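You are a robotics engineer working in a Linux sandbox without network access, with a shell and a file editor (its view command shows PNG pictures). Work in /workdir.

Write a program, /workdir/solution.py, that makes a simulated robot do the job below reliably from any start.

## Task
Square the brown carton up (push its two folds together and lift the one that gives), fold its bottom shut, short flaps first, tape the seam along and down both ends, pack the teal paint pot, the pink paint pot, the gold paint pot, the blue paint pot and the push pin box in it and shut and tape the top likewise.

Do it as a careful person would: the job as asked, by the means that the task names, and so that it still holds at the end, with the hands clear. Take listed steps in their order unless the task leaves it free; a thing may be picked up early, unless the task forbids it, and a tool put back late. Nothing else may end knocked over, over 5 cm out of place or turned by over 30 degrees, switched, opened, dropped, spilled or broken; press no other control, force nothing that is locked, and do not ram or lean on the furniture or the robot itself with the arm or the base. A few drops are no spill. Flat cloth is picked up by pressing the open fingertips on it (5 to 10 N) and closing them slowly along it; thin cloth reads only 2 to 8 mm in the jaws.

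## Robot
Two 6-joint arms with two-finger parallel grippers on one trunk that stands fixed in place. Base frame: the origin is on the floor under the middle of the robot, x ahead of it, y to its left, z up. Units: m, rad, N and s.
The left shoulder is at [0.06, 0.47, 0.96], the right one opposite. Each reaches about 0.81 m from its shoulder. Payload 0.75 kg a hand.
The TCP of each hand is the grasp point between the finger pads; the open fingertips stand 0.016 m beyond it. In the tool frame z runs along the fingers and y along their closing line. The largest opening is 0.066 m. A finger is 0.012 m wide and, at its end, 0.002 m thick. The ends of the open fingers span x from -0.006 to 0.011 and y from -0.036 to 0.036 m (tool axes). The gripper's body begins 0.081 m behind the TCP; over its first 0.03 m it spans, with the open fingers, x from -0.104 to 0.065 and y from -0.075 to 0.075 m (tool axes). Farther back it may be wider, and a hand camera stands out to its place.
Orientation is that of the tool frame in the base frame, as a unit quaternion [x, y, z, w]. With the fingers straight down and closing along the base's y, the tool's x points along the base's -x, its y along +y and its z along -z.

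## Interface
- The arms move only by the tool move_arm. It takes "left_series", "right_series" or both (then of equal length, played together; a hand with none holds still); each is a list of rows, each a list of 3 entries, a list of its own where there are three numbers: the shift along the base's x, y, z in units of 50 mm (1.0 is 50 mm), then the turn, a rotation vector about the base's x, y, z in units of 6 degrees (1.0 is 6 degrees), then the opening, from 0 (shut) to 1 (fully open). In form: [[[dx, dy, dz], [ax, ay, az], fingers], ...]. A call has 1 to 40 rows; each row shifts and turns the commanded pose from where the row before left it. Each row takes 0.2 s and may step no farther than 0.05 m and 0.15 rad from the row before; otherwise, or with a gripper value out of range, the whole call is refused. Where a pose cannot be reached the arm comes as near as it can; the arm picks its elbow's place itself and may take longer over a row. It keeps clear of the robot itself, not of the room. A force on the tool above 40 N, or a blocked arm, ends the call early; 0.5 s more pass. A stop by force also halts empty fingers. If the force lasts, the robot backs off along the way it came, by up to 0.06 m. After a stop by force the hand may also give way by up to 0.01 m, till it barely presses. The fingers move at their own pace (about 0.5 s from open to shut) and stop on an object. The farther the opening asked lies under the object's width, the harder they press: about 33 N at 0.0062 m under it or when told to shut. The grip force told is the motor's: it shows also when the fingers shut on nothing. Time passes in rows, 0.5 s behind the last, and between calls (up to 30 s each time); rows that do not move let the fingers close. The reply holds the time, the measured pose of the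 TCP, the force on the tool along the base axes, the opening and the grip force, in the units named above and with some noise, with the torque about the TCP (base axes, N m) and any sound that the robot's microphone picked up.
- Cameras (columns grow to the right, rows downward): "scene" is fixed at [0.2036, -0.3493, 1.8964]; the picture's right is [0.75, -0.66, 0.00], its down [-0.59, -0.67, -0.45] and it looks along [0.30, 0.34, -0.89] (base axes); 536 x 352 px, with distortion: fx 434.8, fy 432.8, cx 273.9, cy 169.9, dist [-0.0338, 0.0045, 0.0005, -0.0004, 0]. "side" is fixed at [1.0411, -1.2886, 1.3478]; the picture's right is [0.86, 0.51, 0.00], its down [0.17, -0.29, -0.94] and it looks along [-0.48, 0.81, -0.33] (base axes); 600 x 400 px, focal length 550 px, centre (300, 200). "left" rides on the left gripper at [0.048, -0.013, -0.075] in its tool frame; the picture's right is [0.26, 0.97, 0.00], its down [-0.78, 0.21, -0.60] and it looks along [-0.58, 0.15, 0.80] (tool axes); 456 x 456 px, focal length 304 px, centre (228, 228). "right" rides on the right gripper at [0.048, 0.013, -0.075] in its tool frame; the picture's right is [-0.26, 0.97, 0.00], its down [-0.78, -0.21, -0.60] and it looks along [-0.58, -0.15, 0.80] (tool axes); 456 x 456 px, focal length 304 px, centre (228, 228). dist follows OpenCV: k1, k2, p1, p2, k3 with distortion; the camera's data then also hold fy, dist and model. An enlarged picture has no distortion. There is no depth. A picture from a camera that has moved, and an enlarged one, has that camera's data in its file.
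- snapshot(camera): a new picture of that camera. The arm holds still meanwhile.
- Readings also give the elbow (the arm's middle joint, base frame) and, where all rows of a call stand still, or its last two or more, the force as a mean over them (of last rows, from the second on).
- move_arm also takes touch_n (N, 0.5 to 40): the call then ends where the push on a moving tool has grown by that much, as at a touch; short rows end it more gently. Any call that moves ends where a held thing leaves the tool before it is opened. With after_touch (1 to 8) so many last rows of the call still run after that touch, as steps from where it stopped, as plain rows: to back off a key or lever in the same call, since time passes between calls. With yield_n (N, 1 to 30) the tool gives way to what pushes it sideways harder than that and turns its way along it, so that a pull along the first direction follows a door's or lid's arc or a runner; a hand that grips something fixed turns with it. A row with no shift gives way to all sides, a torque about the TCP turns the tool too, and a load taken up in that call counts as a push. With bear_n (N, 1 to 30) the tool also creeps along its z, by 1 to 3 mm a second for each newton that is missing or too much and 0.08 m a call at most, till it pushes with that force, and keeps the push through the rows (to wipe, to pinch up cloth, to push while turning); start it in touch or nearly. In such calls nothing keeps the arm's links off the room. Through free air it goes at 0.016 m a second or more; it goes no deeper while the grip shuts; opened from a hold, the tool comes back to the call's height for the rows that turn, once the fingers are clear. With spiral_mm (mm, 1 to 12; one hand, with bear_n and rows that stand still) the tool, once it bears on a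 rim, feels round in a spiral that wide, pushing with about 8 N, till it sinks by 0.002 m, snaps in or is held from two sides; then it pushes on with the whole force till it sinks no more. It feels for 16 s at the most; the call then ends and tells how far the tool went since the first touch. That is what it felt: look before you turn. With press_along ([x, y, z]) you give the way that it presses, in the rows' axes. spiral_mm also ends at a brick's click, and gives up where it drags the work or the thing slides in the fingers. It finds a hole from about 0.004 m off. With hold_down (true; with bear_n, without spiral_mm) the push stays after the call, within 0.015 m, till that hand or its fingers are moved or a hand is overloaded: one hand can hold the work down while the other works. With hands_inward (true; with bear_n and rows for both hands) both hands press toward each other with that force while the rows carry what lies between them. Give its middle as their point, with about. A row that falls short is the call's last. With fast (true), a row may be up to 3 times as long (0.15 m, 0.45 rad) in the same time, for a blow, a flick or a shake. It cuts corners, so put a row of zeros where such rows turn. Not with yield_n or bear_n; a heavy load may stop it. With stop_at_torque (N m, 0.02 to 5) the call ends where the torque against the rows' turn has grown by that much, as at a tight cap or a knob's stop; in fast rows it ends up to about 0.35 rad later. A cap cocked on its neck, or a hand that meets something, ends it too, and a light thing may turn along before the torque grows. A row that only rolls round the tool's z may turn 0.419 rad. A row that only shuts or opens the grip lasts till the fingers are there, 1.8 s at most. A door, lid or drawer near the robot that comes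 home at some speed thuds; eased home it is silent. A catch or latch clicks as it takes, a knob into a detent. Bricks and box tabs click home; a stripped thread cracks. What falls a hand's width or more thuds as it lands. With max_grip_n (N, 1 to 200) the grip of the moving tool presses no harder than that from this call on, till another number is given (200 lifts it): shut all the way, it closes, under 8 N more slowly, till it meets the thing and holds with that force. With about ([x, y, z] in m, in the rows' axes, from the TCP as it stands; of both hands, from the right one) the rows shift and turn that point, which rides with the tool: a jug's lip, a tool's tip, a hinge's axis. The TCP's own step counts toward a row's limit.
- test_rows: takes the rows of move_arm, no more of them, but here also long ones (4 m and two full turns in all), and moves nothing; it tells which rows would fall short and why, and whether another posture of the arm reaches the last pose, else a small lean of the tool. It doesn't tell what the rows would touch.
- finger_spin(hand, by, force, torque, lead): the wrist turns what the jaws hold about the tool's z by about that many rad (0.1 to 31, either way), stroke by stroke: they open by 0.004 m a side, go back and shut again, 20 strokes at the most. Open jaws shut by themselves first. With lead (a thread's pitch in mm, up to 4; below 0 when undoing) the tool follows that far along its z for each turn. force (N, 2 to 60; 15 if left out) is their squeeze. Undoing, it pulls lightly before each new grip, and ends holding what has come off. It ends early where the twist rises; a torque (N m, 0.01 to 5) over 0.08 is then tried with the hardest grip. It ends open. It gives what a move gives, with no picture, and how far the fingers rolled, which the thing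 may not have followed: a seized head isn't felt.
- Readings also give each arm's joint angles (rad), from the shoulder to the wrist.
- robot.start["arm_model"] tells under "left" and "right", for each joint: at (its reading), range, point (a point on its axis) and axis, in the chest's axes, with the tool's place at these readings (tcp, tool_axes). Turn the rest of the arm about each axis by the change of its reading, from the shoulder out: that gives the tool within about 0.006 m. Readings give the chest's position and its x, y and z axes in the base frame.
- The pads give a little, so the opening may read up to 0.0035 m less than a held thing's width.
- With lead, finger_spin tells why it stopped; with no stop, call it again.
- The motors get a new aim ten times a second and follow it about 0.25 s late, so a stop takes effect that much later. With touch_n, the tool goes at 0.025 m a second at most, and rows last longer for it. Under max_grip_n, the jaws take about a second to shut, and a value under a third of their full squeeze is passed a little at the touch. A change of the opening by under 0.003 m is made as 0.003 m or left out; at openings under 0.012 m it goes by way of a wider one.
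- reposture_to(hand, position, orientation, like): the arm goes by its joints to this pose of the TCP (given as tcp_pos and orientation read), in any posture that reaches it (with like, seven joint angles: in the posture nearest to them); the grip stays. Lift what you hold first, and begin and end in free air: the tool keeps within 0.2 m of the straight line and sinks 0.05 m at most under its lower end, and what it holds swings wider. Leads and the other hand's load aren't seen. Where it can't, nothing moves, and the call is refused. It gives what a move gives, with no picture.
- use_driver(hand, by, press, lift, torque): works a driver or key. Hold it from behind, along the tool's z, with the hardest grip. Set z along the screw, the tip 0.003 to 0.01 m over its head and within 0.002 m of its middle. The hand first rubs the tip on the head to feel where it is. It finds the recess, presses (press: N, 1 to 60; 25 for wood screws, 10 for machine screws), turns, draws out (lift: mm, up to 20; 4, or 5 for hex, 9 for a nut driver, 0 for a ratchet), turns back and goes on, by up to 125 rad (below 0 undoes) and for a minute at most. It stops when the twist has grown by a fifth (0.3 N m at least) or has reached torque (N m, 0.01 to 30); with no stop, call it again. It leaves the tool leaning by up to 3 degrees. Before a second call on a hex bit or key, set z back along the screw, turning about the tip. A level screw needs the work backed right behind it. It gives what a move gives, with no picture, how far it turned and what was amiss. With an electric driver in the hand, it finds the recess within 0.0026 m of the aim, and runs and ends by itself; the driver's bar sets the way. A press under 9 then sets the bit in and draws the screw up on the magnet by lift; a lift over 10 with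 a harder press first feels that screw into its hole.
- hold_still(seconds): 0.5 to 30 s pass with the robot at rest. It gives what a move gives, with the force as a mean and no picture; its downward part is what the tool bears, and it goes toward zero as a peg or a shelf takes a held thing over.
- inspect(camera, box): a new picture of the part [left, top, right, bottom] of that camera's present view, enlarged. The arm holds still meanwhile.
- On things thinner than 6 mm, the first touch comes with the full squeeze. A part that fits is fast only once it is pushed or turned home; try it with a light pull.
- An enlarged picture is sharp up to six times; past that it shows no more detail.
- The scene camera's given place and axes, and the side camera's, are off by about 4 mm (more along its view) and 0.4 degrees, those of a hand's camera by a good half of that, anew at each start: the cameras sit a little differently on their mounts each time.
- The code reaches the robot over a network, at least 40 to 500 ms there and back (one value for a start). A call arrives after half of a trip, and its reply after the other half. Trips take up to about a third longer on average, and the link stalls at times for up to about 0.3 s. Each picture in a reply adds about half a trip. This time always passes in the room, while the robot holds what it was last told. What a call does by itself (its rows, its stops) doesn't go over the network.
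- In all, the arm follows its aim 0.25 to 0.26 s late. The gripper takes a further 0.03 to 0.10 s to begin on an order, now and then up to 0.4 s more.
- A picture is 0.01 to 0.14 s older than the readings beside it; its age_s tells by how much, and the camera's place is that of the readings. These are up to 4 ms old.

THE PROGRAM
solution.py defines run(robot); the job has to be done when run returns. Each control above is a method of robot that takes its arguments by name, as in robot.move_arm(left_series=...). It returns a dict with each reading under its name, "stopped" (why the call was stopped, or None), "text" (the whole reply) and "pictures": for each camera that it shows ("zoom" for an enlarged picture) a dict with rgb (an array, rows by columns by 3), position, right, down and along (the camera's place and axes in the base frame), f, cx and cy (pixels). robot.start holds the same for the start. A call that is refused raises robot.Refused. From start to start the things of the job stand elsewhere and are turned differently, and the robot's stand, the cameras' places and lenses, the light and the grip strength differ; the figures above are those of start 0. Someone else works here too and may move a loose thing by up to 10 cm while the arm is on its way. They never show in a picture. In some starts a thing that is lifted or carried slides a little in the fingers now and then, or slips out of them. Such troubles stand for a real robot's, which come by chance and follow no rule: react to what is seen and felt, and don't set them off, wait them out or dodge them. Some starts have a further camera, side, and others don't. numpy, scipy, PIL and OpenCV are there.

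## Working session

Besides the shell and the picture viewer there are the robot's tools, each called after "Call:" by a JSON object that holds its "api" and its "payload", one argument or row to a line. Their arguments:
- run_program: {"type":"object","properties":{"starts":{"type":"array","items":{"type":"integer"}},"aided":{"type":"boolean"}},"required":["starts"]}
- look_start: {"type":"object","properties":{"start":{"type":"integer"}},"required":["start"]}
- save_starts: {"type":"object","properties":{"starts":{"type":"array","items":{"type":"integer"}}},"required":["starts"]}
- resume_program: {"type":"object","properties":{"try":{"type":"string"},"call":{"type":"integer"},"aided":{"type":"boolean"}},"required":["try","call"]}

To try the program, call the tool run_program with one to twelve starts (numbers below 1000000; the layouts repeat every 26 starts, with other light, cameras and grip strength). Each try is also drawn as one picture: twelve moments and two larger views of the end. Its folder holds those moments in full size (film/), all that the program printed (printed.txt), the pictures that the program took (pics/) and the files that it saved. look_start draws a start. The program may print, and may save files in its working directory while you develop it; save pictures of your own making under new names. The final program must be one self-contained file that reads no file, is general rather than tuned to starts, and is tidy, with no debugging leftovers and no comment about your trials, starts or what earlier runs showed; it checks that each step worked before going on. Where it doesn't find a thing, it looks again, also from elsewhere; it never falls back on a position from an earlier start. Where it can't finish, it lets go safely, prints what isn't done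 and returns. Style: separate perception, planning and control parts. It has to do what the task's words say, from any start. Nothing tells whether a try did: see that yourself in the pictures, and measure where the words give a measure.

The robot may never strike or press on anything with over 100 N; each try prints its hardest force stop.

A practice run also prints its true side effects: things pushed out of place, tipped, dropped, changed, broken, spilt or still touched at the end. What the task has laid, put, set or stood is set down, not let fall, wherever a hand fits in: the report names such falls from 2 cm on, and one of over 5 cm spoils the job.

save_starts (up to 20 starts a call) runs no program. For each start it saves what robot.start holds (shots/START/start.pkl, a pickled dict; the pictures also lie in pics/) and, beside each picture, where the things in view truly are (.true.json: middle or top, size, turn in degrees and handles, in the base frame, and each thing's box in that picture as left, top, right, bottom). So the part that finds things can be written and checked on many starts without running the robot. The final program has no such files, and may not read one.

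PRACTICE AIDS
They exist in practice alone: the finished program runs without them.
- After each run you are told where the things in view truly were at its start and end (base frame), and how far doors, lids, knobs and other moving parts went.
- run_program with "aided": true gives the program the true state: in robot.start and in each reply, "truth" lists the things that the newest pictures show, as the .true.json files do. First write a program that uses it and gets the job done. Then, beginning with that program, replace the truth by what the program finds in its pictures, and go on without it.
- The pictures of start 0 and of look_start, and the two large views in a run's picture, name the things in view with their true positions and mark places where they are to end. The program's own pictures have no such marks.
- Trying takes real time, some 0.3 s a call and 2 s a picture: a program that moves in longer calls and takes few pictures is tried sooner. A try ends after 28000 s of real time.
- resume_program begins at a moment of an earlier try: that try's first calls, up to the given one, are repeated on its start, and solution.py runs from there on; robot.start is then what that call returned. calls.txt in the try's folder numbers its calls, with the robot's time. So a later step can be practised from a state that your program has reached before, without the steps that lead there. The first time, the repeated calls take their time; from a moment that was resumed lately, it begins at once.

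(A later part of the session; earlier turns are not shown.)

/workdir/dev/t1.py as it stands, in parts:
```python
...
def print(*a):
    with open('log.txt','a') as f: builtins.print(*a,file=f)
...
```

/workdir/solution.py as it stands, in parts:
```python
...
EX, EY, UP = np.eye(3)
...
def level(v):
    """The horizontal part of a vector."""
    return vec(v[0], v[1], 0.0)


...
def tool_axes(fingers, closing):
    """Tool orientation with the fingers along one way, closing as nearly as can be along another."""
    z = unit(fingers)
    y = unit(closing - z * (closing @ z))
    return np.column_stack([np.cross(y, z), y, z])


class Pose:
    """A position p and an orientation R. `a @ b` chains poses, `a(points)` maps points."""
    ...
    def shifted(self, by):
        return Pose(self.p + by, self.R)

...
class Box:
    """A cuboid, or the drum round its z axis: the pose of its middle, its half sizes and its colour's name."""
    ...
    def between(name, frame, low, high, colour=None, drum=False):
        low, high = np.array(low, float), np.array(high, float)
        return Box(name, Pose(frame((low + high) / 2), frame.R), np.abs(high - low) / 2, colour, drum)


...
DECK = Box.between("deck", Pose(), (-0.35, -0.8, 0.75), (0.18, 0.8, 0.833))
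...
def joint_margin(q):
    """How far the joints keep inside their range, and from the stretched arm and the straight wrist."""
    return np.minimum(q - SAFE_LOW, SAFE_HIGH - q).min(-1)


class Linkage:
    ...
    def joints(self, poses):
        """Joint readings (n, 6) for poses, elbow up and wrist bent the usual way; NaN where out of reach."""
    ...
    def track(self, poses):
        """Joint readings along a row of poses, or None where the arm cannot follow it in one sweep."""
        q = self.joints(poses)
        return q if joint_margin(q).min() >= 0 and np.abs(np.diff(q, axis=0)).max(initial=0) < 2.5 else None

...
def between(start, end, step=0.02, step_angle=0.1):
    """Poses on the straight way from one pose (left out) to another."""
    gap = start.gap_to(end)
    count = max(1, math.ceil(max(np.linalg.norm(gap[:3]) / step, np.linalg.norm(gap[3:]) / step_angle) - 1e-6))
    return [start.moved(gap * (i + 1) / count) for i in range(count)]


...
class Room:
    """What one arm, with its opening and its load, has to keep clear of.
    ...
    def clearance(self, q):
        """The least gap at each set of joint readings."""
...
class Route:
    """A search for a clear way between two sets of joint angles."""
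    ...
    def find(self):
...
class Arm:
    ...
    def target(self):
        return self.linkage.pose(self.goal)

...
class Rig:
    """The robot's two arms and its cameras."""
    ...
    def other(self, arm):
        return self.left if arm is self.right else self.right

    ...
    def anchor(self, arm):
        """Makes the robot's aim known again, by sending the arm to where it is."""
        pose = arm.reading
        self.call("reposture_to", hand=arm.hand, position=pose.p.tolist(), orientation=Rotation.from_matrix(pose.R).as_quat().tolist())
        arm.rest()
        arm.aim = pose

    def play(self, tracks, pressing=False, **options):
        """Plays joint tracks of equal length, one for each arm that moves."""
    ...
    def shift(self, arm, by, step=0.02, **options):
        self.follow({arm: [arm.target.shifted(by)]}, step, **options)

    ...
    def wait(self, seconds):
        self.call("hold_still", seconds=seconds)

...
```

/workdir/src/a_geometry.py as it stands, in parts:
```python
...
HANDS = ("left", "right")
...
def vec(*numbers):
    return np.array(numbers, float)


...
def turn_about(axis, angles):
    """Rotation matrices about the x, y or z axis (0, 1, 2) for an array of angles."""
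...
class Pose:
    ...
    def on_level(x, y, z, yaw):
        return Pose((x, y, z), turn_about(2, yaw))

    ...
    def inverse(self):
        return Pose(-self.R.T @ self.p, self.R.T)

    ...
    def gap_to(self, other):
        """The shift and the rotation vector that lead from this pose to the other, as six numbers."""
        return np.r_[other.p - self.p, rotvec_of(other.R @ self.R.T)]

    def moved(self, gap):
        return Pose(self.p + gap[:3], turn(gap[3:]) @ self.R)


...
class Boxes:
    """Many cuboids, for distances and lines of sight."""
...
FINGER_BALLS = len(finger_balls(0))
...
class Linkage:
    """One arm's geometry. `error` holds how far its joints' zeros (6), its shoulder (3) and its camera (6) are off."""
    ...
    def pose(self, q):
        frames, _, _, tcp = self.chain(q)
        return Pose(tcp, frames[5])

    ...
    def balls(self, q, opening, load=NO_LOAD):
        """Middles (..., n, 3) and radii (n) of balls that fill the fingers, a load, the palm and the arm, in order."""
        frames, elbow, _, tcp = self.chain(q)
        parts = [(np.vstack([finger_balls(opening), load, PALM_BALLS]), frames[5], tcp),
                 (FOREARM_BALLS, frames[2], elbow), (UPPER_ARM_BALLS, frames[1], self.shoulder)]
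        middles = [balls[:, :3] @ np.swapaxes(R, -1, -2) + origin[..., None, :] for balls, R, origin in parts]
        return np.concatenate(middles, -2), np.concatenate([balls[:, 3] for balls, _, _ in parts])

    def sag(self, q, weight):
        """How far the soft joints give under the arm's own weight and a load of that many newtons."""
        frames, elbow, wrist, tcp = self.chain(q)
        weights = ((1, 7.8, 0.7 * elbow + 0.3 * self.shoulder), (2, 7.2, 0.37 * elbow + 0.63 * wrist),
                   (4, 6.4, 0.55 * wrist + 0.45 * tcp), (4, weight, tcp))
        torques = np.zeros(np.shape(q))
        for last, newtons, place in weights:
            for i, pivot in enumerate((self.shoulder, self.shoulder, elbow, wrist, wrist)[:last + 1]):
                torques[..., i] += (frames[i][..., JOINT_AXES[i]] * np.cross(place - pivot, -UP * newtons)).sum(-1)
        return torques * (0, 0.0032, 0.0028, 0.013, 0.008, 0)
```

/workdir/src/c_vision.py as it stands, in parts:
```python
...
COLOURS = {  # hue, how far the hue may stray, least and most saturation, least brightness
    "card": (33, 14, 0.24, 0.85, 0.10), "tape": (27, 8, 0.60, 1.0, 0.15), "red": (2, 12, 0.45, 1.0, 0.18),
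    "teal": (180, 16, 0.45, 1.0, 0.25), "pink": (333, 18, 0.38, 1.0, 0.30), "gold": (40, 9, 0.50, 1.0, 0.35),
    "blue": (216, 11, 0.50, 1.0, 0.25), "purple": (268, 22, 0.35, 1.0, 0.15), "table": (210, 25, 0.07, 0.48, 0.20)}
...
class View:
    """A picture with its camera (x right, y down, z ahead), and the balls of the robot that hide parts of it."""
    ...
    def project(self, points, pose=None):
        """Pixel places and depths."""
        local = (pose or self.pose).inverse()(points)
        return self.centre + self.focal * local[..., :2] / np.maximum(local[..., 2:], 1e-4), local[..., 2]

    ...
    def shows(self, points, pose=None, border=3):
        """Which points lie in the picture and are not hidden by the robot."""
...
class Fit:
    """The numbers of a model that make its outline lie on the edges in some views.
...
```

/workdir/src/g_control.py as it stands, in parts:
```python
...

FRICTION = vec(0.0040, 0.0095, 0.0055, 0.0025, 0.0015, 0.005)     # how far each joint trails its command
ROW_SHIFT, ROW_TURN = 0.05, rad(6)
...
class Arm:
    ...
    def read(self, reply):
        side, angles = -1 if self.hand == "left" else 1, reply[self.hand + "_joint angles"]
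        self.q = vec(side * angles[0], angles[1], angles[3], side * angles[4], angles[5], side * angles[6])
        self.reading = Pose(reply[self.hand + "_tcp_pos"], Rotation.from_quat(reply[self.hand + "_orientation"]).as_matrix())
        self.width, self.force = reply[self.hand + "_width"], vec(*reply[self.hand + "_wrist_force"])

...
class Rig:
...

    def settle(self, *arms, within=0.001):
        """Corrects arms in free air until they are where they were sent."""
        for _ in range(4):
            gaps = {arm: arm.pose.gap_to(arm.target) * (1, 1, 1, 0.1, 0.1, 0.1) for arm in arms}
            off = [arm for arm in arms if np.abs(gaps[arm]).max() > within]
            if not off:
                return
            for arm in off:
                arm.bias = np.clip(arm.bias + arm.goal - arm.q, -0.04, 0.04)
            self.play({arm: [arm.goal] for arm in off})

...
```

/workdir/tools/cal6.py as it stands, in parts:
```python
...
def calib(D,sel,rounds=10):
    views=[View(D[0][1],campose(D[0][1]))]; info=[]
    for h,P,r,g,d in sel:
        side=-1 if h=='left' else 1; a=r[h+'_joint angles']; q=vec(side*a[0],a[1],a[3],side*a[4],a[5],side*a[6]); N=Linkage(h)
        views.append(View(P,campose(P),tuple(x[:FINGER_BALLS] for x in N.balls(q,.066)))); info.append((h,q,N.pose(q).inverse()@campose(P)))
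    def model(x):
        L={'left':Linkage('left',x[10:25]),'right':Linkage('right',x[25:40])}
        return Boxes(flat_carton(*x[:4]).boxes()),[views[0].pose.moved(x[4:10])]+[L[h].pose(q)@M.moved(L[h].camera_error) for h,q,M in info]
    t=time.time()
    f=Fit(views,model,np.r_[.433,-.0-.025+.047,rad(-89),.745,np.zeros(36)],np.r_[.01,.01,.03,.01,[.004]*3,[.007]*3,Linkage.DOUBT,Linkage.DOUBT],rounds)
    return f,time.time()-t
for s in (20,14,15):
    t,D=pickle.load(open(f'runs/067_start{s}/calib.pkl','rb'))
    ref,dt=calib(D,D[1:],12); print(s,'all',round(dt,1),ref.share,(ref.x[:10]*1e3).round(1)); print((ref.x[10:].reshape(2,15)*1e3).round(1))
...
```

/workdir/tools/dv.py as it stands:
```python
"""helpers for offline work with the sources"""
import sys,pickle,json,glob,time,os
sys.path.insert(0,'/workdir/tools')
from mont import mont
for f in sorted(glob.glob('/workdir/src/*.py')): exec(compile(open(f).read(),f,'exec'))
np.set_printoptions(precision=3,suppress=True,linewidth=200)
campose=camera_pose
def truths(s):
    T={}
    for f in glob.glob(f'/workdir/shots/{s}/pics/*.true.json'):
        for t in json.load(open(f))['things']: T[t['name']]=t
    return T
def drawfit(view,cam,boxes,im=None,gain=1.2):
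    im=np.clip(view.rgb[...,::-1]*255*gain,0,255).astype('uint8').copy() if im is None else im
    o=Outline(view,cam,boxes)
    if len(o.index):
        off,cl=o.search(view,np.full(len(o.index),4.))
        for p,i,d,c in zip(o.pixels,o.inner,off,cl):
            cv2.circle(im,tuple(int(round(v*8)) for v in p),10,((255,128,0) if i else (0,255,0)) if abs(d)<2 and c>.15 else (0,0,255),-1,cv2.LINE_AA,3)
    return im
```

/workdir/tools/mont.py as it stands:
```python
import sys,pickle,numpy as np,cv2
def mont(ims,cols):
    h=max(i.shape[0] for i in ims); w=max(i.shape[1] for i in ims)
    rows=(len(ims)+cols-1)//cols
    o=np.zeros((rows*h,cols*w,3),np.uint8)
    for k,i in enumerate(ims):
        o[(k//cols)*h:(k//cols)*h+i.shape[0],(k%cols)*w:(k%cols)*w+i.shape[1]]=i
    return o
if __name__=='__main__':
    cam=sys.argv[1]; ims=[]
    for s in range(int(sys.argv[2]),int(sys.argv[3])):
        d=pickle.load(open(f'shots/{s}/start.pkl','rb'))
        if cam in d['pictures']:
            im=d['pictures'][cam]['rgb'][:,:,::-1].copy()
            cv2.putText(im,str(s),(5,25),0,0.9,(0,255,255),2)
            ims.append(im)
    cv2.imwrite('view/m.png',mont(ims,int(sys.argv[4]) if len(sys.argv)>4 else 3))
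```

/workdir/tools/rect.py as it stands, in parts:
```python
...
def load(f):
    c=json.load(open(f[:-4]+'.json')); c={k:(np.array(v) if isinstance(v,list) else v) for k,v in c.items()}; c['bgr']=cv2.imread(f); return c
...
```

View /workdir/view/m.png

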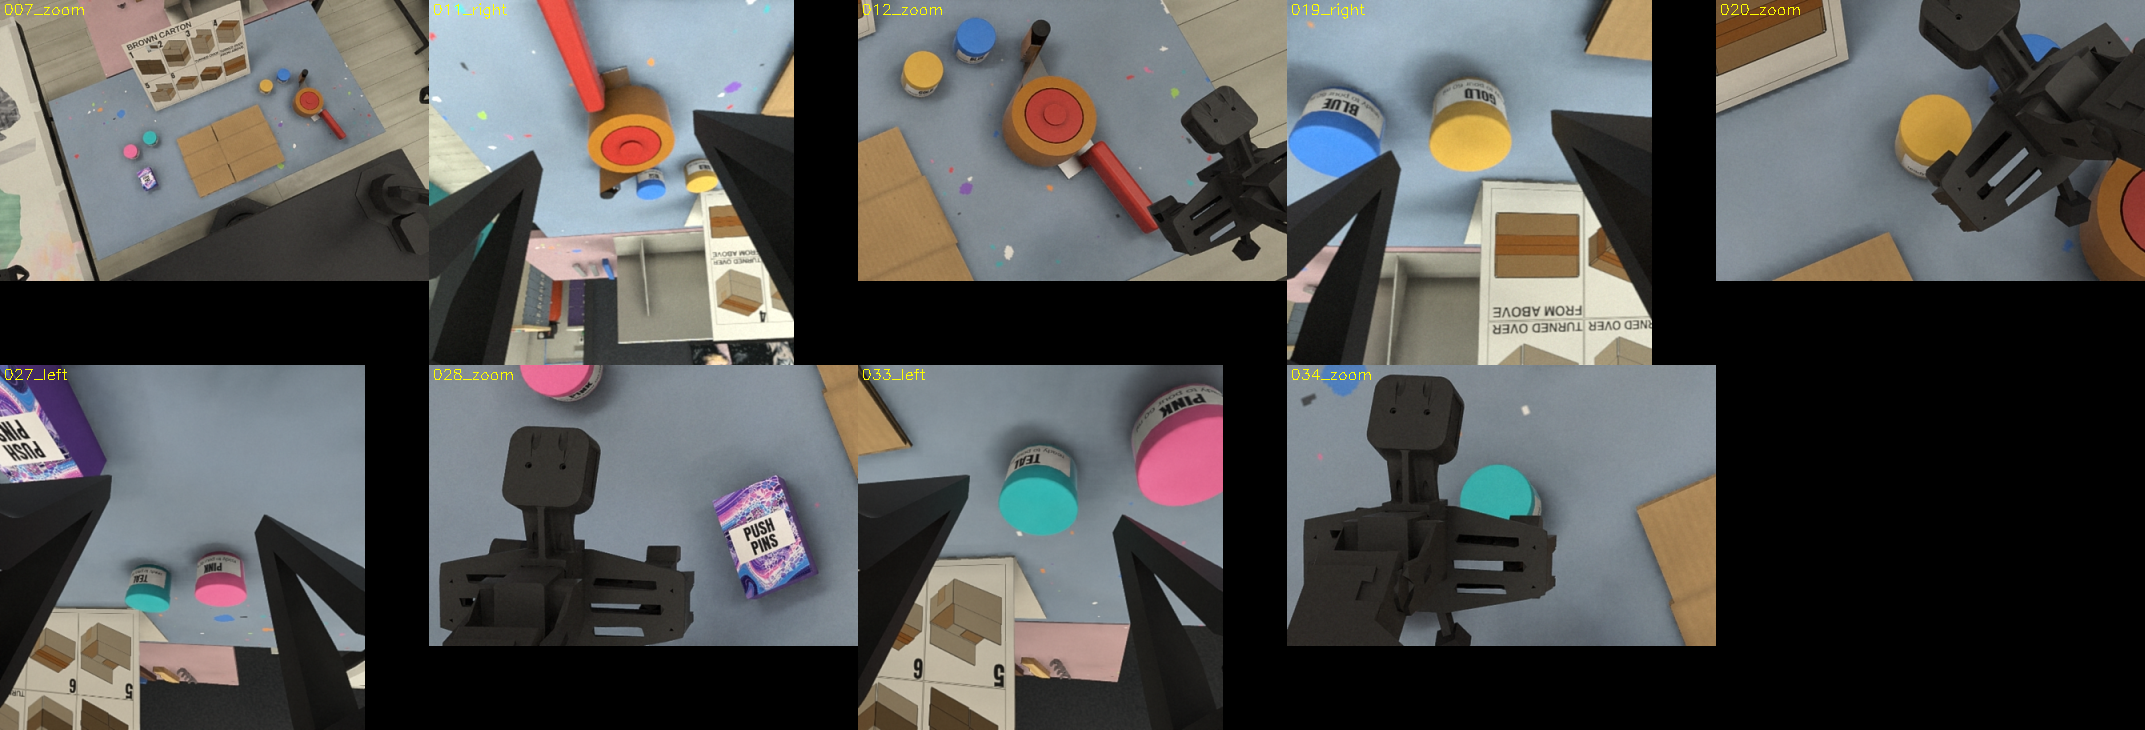

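```bash
cd /workdir; cat > dev/t2.py <<'EOF'
import pickle,builtins
def run(robot):
    rig=Rig(robot); D=[]; rng=np.random.default_rng(0)
    boxes=[DECK,Box.between('table',Pose(),(.2,-.7,.6),(.9,.7,.86)),Box.between('leaf',Pose(),(.62,-.2,.7),(.9,.35,1.02))]
    def rec(a,tag): D.append((a.hand,tag,a.goal.copy(),a.q.copy(),a.heading.copy(),a.nominal.joints([a.aim])[0],a.force.copy()))
    def go(a,g):
        way=Route(Room(a.linkage,.066,boxes,rig.other(a).balls),a.goal,g).find()
        tr=[p+(q-p)*(1-np.cos(t))/2 for p,q in zip(way,way[1:]) for t in np.linspace(0,np.pi,int(np.abs(p-q).max()/.07)+4)[1:]]
        rig.play({a:tr}); rec(a,'travel')
    for a in rig.arms.values(): rig.anchor(a)
    park={a:a.linkage.joints([Pose((.3,.62*s,1.05),tool_axes(-UP,EY))])[0] for a,s in ((rig.left,1),(rig.right,-1))}
    for a in park: go(a,park[a])
    for a,s in ((rig.left,1),(rig.right,-1)):
        n=0
        while n<14:
            T=Pose((rng.uniform(.3,.5),s*rng.uniform(-.05,.3),rng.uniform(.92,1.0)),tool_axes(-UP+level(rng.normal(size=3))*.7,rng.normal(size=3)))
            q=a.linkage.track([T])
            if q is None or joint_margin(q[0])<.25 or Room(a.linkage,.066,boxes).clearance(q[0])<.05: continue
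            go(a,q[0]); n+=1
            for k in range(3):
                d=rng.normal(size=3)*.015
                if a.linkage.track([a.target.shifted(d)]) is not None: rig.shift(a,d,.01); rec(a,'small')
            rig.wait(.5); rec(a,'wait')
        go(a,park[a])
    pickle.dump(D,open('D.pkl','wb'))
EOF
cat src/a_* src/b_* src/c_* src/e_* src/g_* dev/t2.py > solution.py; python -m py_compile solution.py
```

```text
(no output)
```

Call:
{"api": "run_program", "payload": {
  "starts": [20,14],
  "aided": true
}}

```text
start 20: the program ran to its end; ended at 437 s after 156 calls; force stops 0; side effects: none; picture: runs/069_start20/film.png
truly, at the start (base frame, m): brown carton middle [0.43, 0.025, 0.742], turned -90.0 degrees; teal paint pot middle [0.59, 0.215, 0.76], turned -79.0 degrees; brown carton inside top [0.388, 0.025, 0.818], turned -90.0 degrees; pink paint pot middle [0.57, 0.3, 0.76], turned -76.0 degrees; gold paint pot middle [0.605, -0.285, 0.76], turned -99.0 degrees; blue paint pot middle [0.62, -0.37, 0.76], turned -103.0 degrees; push pin box middle [0.45, 0.28, 0.757], turned -87.0 degrees; brown carton back bottom flap middle [0.344, -0.125, 0.751], turned to 0.0 degrees (shut 90.0, open 0.0); brown carton back wall middle [0.43, -0.125, 0.751], turned to 178.0 degrees (shut 90.0, open 0.0); brown carton front bottom flap middle [0.344, 0.025, 0.742], turned to 0.0 degrees (shut 90.0, open 0.0); brown carton left bottom flap middle [0.348, 0.055, 0.748], turned to 0.0 degrees (shut 90.0, open 0.0); brown carton back top flap middle [0.516, -0.125, 0.751], turned to 0.0 degrees (shut 90.0, open 0.0); brown carton left wall middle [0.43, 0.055, 0.748], turned to 2.0 degrees (shut 90.0, open 0.0); brown carton front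 top flap middle [0.516, 0.025, 0.742], turned to 0.0 degrees (shut 90.0, open 0.0); brown carton left top flap middle [0.512, 0.055, 0.748], turned to 0.0 degrees (shut 90.0, open 0.0); red tape gun middle [0.442, -0.421, 0.769], turned 10.0 degrees
truly, at the end (base frame, m): brown carton middle [0.43, 0.025, 0.742], turned -90.0 degrees; teal paint pot middle [0.59, 0.215, 0.76], turned -79.0 degrees; brown carton inside top [0.388, 0.025, 0.818], turned -90.0 degrees; pink paint pot middle [0.57, 0.3, 0.76], turned -76.0 degrees; gold paint pot middle [0.605, -0.285, 0.76], turned -99.0 degrees; blue paint pot middle [0.62, -0.37, 0.76], turned -103.0 degrees; push pin box middle [0.45, 0.28, 0.757], turned -87.0 degrees; red tape gun middle [0.442, -0.421, 0.769], turned 10.0 degrees
truly, parts that move: brown carton back bottom flap turns from 90 (shut) to 0 (open) degrees: 0 at the start, 0 to 0 on the way, 0 at the end; brown carton back wall turns from 90 (shut) to 0 (open) degrees: 178 at the start, 178 to 178 on the way, 178 at the end; brown carton front bottom flap turns from 90 (shut) to 0 (open) degrees: 0 at the start, 0 to 0 on the way, 0 at the end; brown carton left bottom flap turns from 90 (shut) to 0 (open) degrees: 0 at the start, 0 to 0 on the way, 0 at the end; brown carton back top flap turns from 90 (shut) to 0 (open) degrees: 0 at the start, 0 to 0 on the way, 0 at the end; brown carton left wall turns from 90 (shut) to 0 (open) degrees: 2 at the start, 2 to 2 on the way, 2 at the end; brown carton front top flap turns from 90 (shut) to 0 (open) degrees: 0 at the start, 0 to 0 on the way, 0 at the end; brown carton left top flap turns from 90 (shut) to 0 (open) degrees: 0 at the start, 0 to 0 on the way, 0 at the end

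start 14: the program ran to its end; ended at 403 s after 156 calls; force stops 0; side effects: none; picture: runs/069_start14/film.png
truly, at the start (base frame, m): brown carton middle [0.43, 0.025, 0.742], turned -90.0 degrees; teal paint pot middle [0.59, 0.215, 0.76], turned -79.0 degrees; brown carton inside top [0.388, 0.025, 0.818], turned -90.0 degrees; pink paint pot middle [0.57, 0.3, 0.76], turned -76.0 degrees; gold paint pot middle [0.605, -0.285, 0.76], turned -99.0 degrees; blue paint pot middle [0.62, -0.37, 0.76], turned -103.0 degrees; push pin box middle [0.45, 0.28, 0.757], turned -87.0 degrees; brown carton back bottom flap middle [0.344, -0.125, 0.751], turned to 0.0 degrees (shut 90.0, open 0.0); brown carton right bottom flap middle [0.348, -0.155, 0.744], turned to -0.0 degrees (shut 90.0, open 0.0); brown carton back wall middle [0.43, -0.125, 0.751], turned to 178.0 degrees (shut 90.0, open 0.0); brown carton right wall middle [0.43, -0.155, 0.744], turned to 2.0 degrees (shut 90.0, open 0.0); brown carton front bottom flap middle [0.344, 0.025, 0.742], turned to 0.0 degrees (shut 90.0, open 0.0); brown carton left bottom flap middle [0.348, 0.055, 0.748], turned to 0.0 degrees (shut 90.0, open 0.0); brown carton back top flap middle [0.516, -0.125, 0.751], turned to 0.0 degrees (shut 90.0, open 0.0); brown carton right top flap middle [0.512, -0.155, 0.744], turned to -0.0 degrees (shut 90.0, open 0.0); brown carton left wall middle [0.43, 0.055, 0.748], turned to 2.0 degrees (shut 90.0, open 0.0)
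truly, at the end (base frame, m): brown carton middle [0.43, 0.025, 0.742], turned -90.0 degrees; teal paint pot middle [0.59, 0.215, 0.76], turned -79.0 degrees; brown carton inside top [0.388, 0.025, 0.818], turned -90.0 degrees; pink paint pot middle [0.57, 0.3, 0.76], turned -76.0 degrees; gold paint pot middle [0.605, -0.285, 0.76], turned -99.0 degrees; blue paint pot middle [0.62, -0.37, 0.76], turned -103.0 degrees; push pin box middle [0.45, 0.28, 0.757], turned -87.0 degrees; red tape gun middle [0.442, -0.421, 0.769], turned 10.0 degrees
truly, parts that move: brown carton back bottom flap turns from 90 (shut) to 0 (open) degrees: 0 at the start, 0 to 0 on the way, 0 at the end; brown carton right bottom flap turns from 90 (shut) to 0 (open) degrees: -0 at the start, -0 to -0 on the way, -0 at the end; brown carton back wall turns from 90 (shut) to 0 (open) degrees: 178 at the start, 178 to 178 on the way, 178 at the end; brown carton right wall turns from 90 (shut) to 0 (open) degrees: 2 at the start, 2 to 2 on the way, 2 at the end; brown carton front bottom flap turns from 90 (shut) to 0 (open) degrees: 0 at the start, 0 to 0 on the way, 0 at the end; brown carton left bottom flap turns from 90 (shut) to 0 (open) degrees: 0 at the start, 0 to 0 on the way, 0 at the end; brown carton back top flap turns from 90 (shut) to 0 (open) degrees: 0 at the start, 0 to 0 on the way, 0 at the end; brown carton right top flap turns from 90 (shut) to 0 (open) degrees: -0 at the start, -0 to -0 on the way, -0 at the end
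```

```bash
cd /workdir; cat > tools/j1.py <<'EOF'
exec(open('/workdir/tools/dv.py').read())
np.set_printoptions(precision=1)
K=vec(1,0.0032,0.0028,0.013,0.008,1)
for s in (20,14):
    D=pickle.load(open(f'runs/069_start{s}/D.pkl','rb'))
    for h in HANDS:
        N=Linkage(h)
        for tag in ('travel','small'):
            E=[d for d in D if d[0]==h and d[1]==tag]
            g,q,hd,told=(np.array([e[k] for e in E]) for k in (2,3,4,5))
            er=np.array([N.pose(a).gap_to(N.pose(b)) for a,b in zip(g,q)])*1e3
            tau=N.sag(q,0)/K; o=''
            for j in range(6):
                m=np.abs(hd[:,j])>.9
                A=np.c_[np.ones(len(q)),hd[:,j],tau[:,j]][m]; b=(q-told)[m,j]*1e3; c=np.linalg.lstsq(A,b,rcond=None)[0]
                o+=f' |{c[0]:5.1f}{c[1]:6.1f}{c[2]:5.1f} ({(b-A@c).std():.1f})'
            print(s,h[0],tag[:2],er.mean(0)[:3],er.std(0),o)
EOF
python tools/j1.py
```

```text
20 l tr [ 0.4 -0.   0.9] [0.7 1.  1.1 3.  2.6 3.1]  |  0.1  -5.1  0.0 (1.8) |  0.4 -11.6  3.2 (2.5) |-22.3  -6.1  8.8 (4.1) |  0.6  -2.3 19.2 (2.1) |  0.6   1.0  4.0 (2.2) | -0.9  -7.8  0.0 (2.7)
20 l sm [ 0.2 -0.2 -0.3] [1.1 0.9 1.3 2.6 2.9 2.4]  | -0.2  -4.8  0.0 (1.8) | -1.8 -12.6  3.4 (3.4) | -5.0 -10.2  4.8 (4.6) |  0.4  -2.4 13.0 (2.4) | -0.5  -1.9 18.8 (3.4) | -0.9  -5.7  0.0 (3.2)
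20 r tr [ 0.3 -0.   1.4] [0.9 1.1 1.3 4.3 3.2 3.3]  |  0.1  -5.7  0.0 (2.0) |  8.0 -10.1  1.6 (1.9) |-35.8  -6.8 13.4 (3.5) |  1.3  -1.7 19.1 (3.6) |  1.1  -3.1 -5.8 (4.0) | -1.3  -6.0  0.0 (5.4)
20 r sm [-0.8  0.2  0.7] [1.1 1.  2.1 3.8 3.9 2.3]  |  1.0  -5.3  0.0 (1.7) | 14.3 -14.2  0.7 (4.4) |  7.3 -12.1  1.4 (6.3) | -0.3  -3.0 19.4 (3.6) | -0.0  -3.6  5.4 (4.2) | -0.3  -6.0  0.0 (4.2)
14 l tr [ 0.6 -0.1  1.5] [0.7 0.8 1.1 3.6 2.6 2.8]  |  0.3  -5.8  0.0 (1.2) |  4.1  -9.7  2.4 (2.5) | -4.3  -5.6  2.9 (3.1) | -0.0  -1.1 25.3 (2.0) |  1.6  -0.2 11.8 (2.4) | -0.9  -7.3  0.0 (3.3)
14 l sm [ 0.5 -0.2  0.4] [1.1 1.  1.5 2.7 3.1 2.7]  |  0.8  -5.1  0.0 (1.8) | -0.2 -12.0  3.3 (4.1) |-12.1  -9.7  6.0 (6.3) |  0.1  -3.4 13.6 (2.9) |  1.7  -2.9 13.4 (4.0) |  0.1  -5.5  0.0 (4.4)
14 r tr [ 0.  -0.5  1.1] [1.1 1.3 1.4 3.8 3.2 2.7]  | -0.1  -5.7  0.0 (1.7) |  5.8  -9.6  1.7 (3.8) |-23.2  -6.8 10.7 (5.6) | -0.9  -1.8 18.7 (2.0) |  0.1  -1.1 12.6 (3.3) | -2.6  -7.0  0.0 (3.7)
14 r sm [-0.4 -0.2  0.5] [1.2 1.2 2.2 3.5 3.8 3.1]  |  0.2  -5.6  0.0 (2.0) | 18.1 -14.3  0.1 (7.2) | 37.8 -13.1 -7.5 (11.2) |  0.7  -1.6 12.0 (3.6) | -1.4  -2.5  6.0 (5.9) | -1.3  -5.4  0.0 (5.1)
```

```bash
cd /workdir; python - <<'EOF'
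import re
s=open('src/a_geometry.py').read().replace('(0, 0.0032, 0.0028, 0.013, 0.008, 0)','(0, 0.0029, 0.0029, 0.017, 0.009, 0)'); open('src/a_geometry.py','w').write(s)
s=open('src/g_control.py').read().replace('vec(0.0040, 0.0095, 0.0055, 0.0025, 0.0015, 0.005)','vec(0.0052, 0.0108, 0.0075, 0.0022, 0.0017, 0.006)')
s=s.replace('''                arm.bias = np.clip(arm.bias + arm.goal - arm.q, -0.04, 0.04)
''','''                error = arm.goal - arm.q
                arm.bias = np.clip(arm.bias + error * (error * arm.heading > 0), -0.03, 0.03)
                arm.heading = np.where(np.abs(error) > 0.002, np.sign(error), arm.heading)
''').replace('within=0.001)','within=0.0015)').replace('for _ in range(4):\n            gaps','for _ in range(3):\n            gaps')
open('src/g_control.py','w').write(s)
EOF
cat > tools/dim1.py <<'EOF'
src=open('/workdir/tools/cal6.py').read(); exec(src[:src.index('for s in (20,14,15)')])
from PIL import Image
def pic(f):
    J=json.load(open(f[:-3]+'json')); J['rgb']=np.array(Image.open(f).convert('RGB')); return J
ALL={}
for s in (20,14,15):
    t,D=pickle.load(open(f'runs/067_start{s}/calib.pkl','rb')); f,_=calib(D,D[1:],10); x=f.x
    G=Pose.on_level(.43,.025,.74,rad(-90))@Pose.on_level(*x[[0,1,3,2]]).inverse()
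    L={'left':Linkage('left',x[10:25]),'right':Linkage('right',x[25:40])}; V=[]
    for h,P,r,g,d in D[1:]:
        side=-1 if h=='left' else 1; a=r[h+'_joint angles']; q=vec(side*a[0],a[1],a[3],side*a[4],a[5],side*a[6]); N=Linkage(h)
        c=G@L[h].pose(q)@(N.pose(q).inverse()@campose(P)).moved(L[h].camera_error); b=L[h].balls(q,.066)
        V.append((P,(c.p,c.R),(G(b[0][:FINGER_BALLS]),b[1][:FINGER_BALLS])))
    c=G@campose(D[0][1]).moved(x[4:10]); V.append((D[0][1],(c.p,c.R),(np.zeros((0,3)),np.zeros(0))))
    if s==20:
        P=pic('runs/068_start20/pics/012_zoom.png'); V.append((P,(c.p,c.R),(np.zeros((0,3)),np.zeros(0))))
    ALL[s]=V
pickle.dump(ALL,open('view/calviews.pkl','wb'))
EOF
python tools/dim1.py; cat > tools/dim2.py <<'EOF'
exec(open('/workdir/tools/dv.py').read())
ALL=pickle.load(open('view/calviews.pkl','rb'))
COLOURS['paper']=(45,180,-1,.26,.42)
ims=[]
for s in (20,15):
  V=[View(P,Pose(*c),h) for P,c,h in ALL[s]]
  def run(name,build,guess,spread,c):
    vs=[v for v in V if v.shows(vec(*c)[None],border=20)[0]]
    f=Fit(vs,lambda x:(Boxes(build(x)),[v.pose for v in vs]),guess,spread,10)
    print(s,name,len(vs),round(f.share,2),(f.x*1e3).round(1),(np.sqrt(np.diag(f.doubt))*1e3).round(1))
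    if s==20:
      for v in sorted(vs,key=lambda v:-v.focal/np.linalg.norm(v.pose.p-c))[:2]:
        im=drawfit(v,v.pose,Boxes(build(f.x))); px,d=v.project(vec(*c)); k={'gun':.17,'leaf':.3}.get(name,.06)*v.focal/d
        ims.append(cv2.warpAffine(im,np.array([[160/k,0,160-px[0]*160/k],[0,160/k,160-px[1]*160/k]]),(320,320)))
  G=Pose.on_level(.442,-.421,.769,rad(10))
  run('gun',lambda x:[Box.between('h',G,(x[0],x[2],x[4]),(x[1],x[3],x[5]),'red'),Box('r',G@Pose((x[6],x[7],(x[9]+x[10])/2)),(x[8],x[8],(x[10]-x[9])/2),'tape',True),Box('hub',G@Pose((x[6],x[7],x[12]-.002)),(x[11],x[11],.002),'red',True)],
      [-.1535,-.022,-.0286,-.0066,-.016,.016,.039,.01,.0525,-.024,.024,.034,.027],[.003]*13,(.44,-.42,.77))
  for n,c in (('teal',(.59,.215)),('pink',(.57,.3)),('gold',(.605,-.285)),('blue',(.62,-.37))):
    run(n,lambda x:[Box('l',Pose((x[0],x[1],.74+(x[3]+x[4])/2)),(x[2],x[2],(x[4]-x[3])/2),n,True),Box('b',Pose((x[0],x[1],.754)),(.024,.024,.014),None,True)],[*c,.0255,.028,.04],[.003]*5,(*c,.77))
  run('leaf',lambda x:[Box.between('f',Pose.on_level(x[0],x[1],.74,x[2])@Pose(R=turn_about(1,x[3])),(0,-x[4],0),(.002,x[4],x[5]),'paper')],[.69,.07,0,.35,.21,.282],[.02,.02,.05,.02,.003,.003],(.70,.07,.78))
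cv2.imwrite('view/m.png',mont(ims,6))
EOF
python tools/dim2.py
```

```text
20 gun 12 0.68 [-154.1  -22.6  -30.7   -8.7  -16.3   15.7   37.3   10.1   52.5  -23.3   24.7   34.    27.9] [2.2 2.2 2.3 2.3 2.3 2.3 0.4 0.7 3.  2.2 2.2 3.  0.7]
20 teal 15 0.97 [590.1 214.7  25.5  27.   39. ] [0.4 0.3 3.  2.2 2.2]
20 pink 9 0.72 [570.1 299.7  25.5  27.2  39.2] [0.8 0.9 3.  2.3 2.3]
20 gold 21 0.94 [ 604.4 -284.4   25.5   27.5   39.5] [0.4 0.4 3.  2.2 2.2]
20 blue 17 0.96 [ 620.  -369.9   25.5   26.7   38.7] [0.5 0.5 3.  2.2 2.2]
20 leaf 21 0.18 [702.   54.    2.8 341.9 210.  283.8] [ 2.7  1.1 14.9 11.8  3.   2.2]
15 gun 11 0.68 [-154.3  -22.8  -29.7   -7.7  -15.5   16.5   37.2   10.5   52.5  -22.9   25.1   34.    28.3] [2.3 2.3 2.5 2.5 2.3 2.3 0.5 0.8 3.  2.2 2.2 3.  0.8]
15 teal 12 0.97 [590.1 214.9  25.5  26.4  38.4] [0.4 0.3 3.  2.2 2.2]
15 pink 9 0.89 [570.  299.6  25.5  27.   39. ] [0.6 0.7 3.  2.2 2.2]
15 gold 20 0.95 [ 604.5 -284.5   25.5   27.5   39.5] [0.4 0.4 3.  2.2 2.2]
15 blue 14 0.95 [ 619.7 -369.6   25.5   27.2   39.2] [0.7 0.7 3.  2.2 2.2]
15 leaf 15 0.16 [707.   54.3 -19.5 342.4 210.  283.9] [ 7.1  1.6 32.9 13.5  3.   2.3]
```

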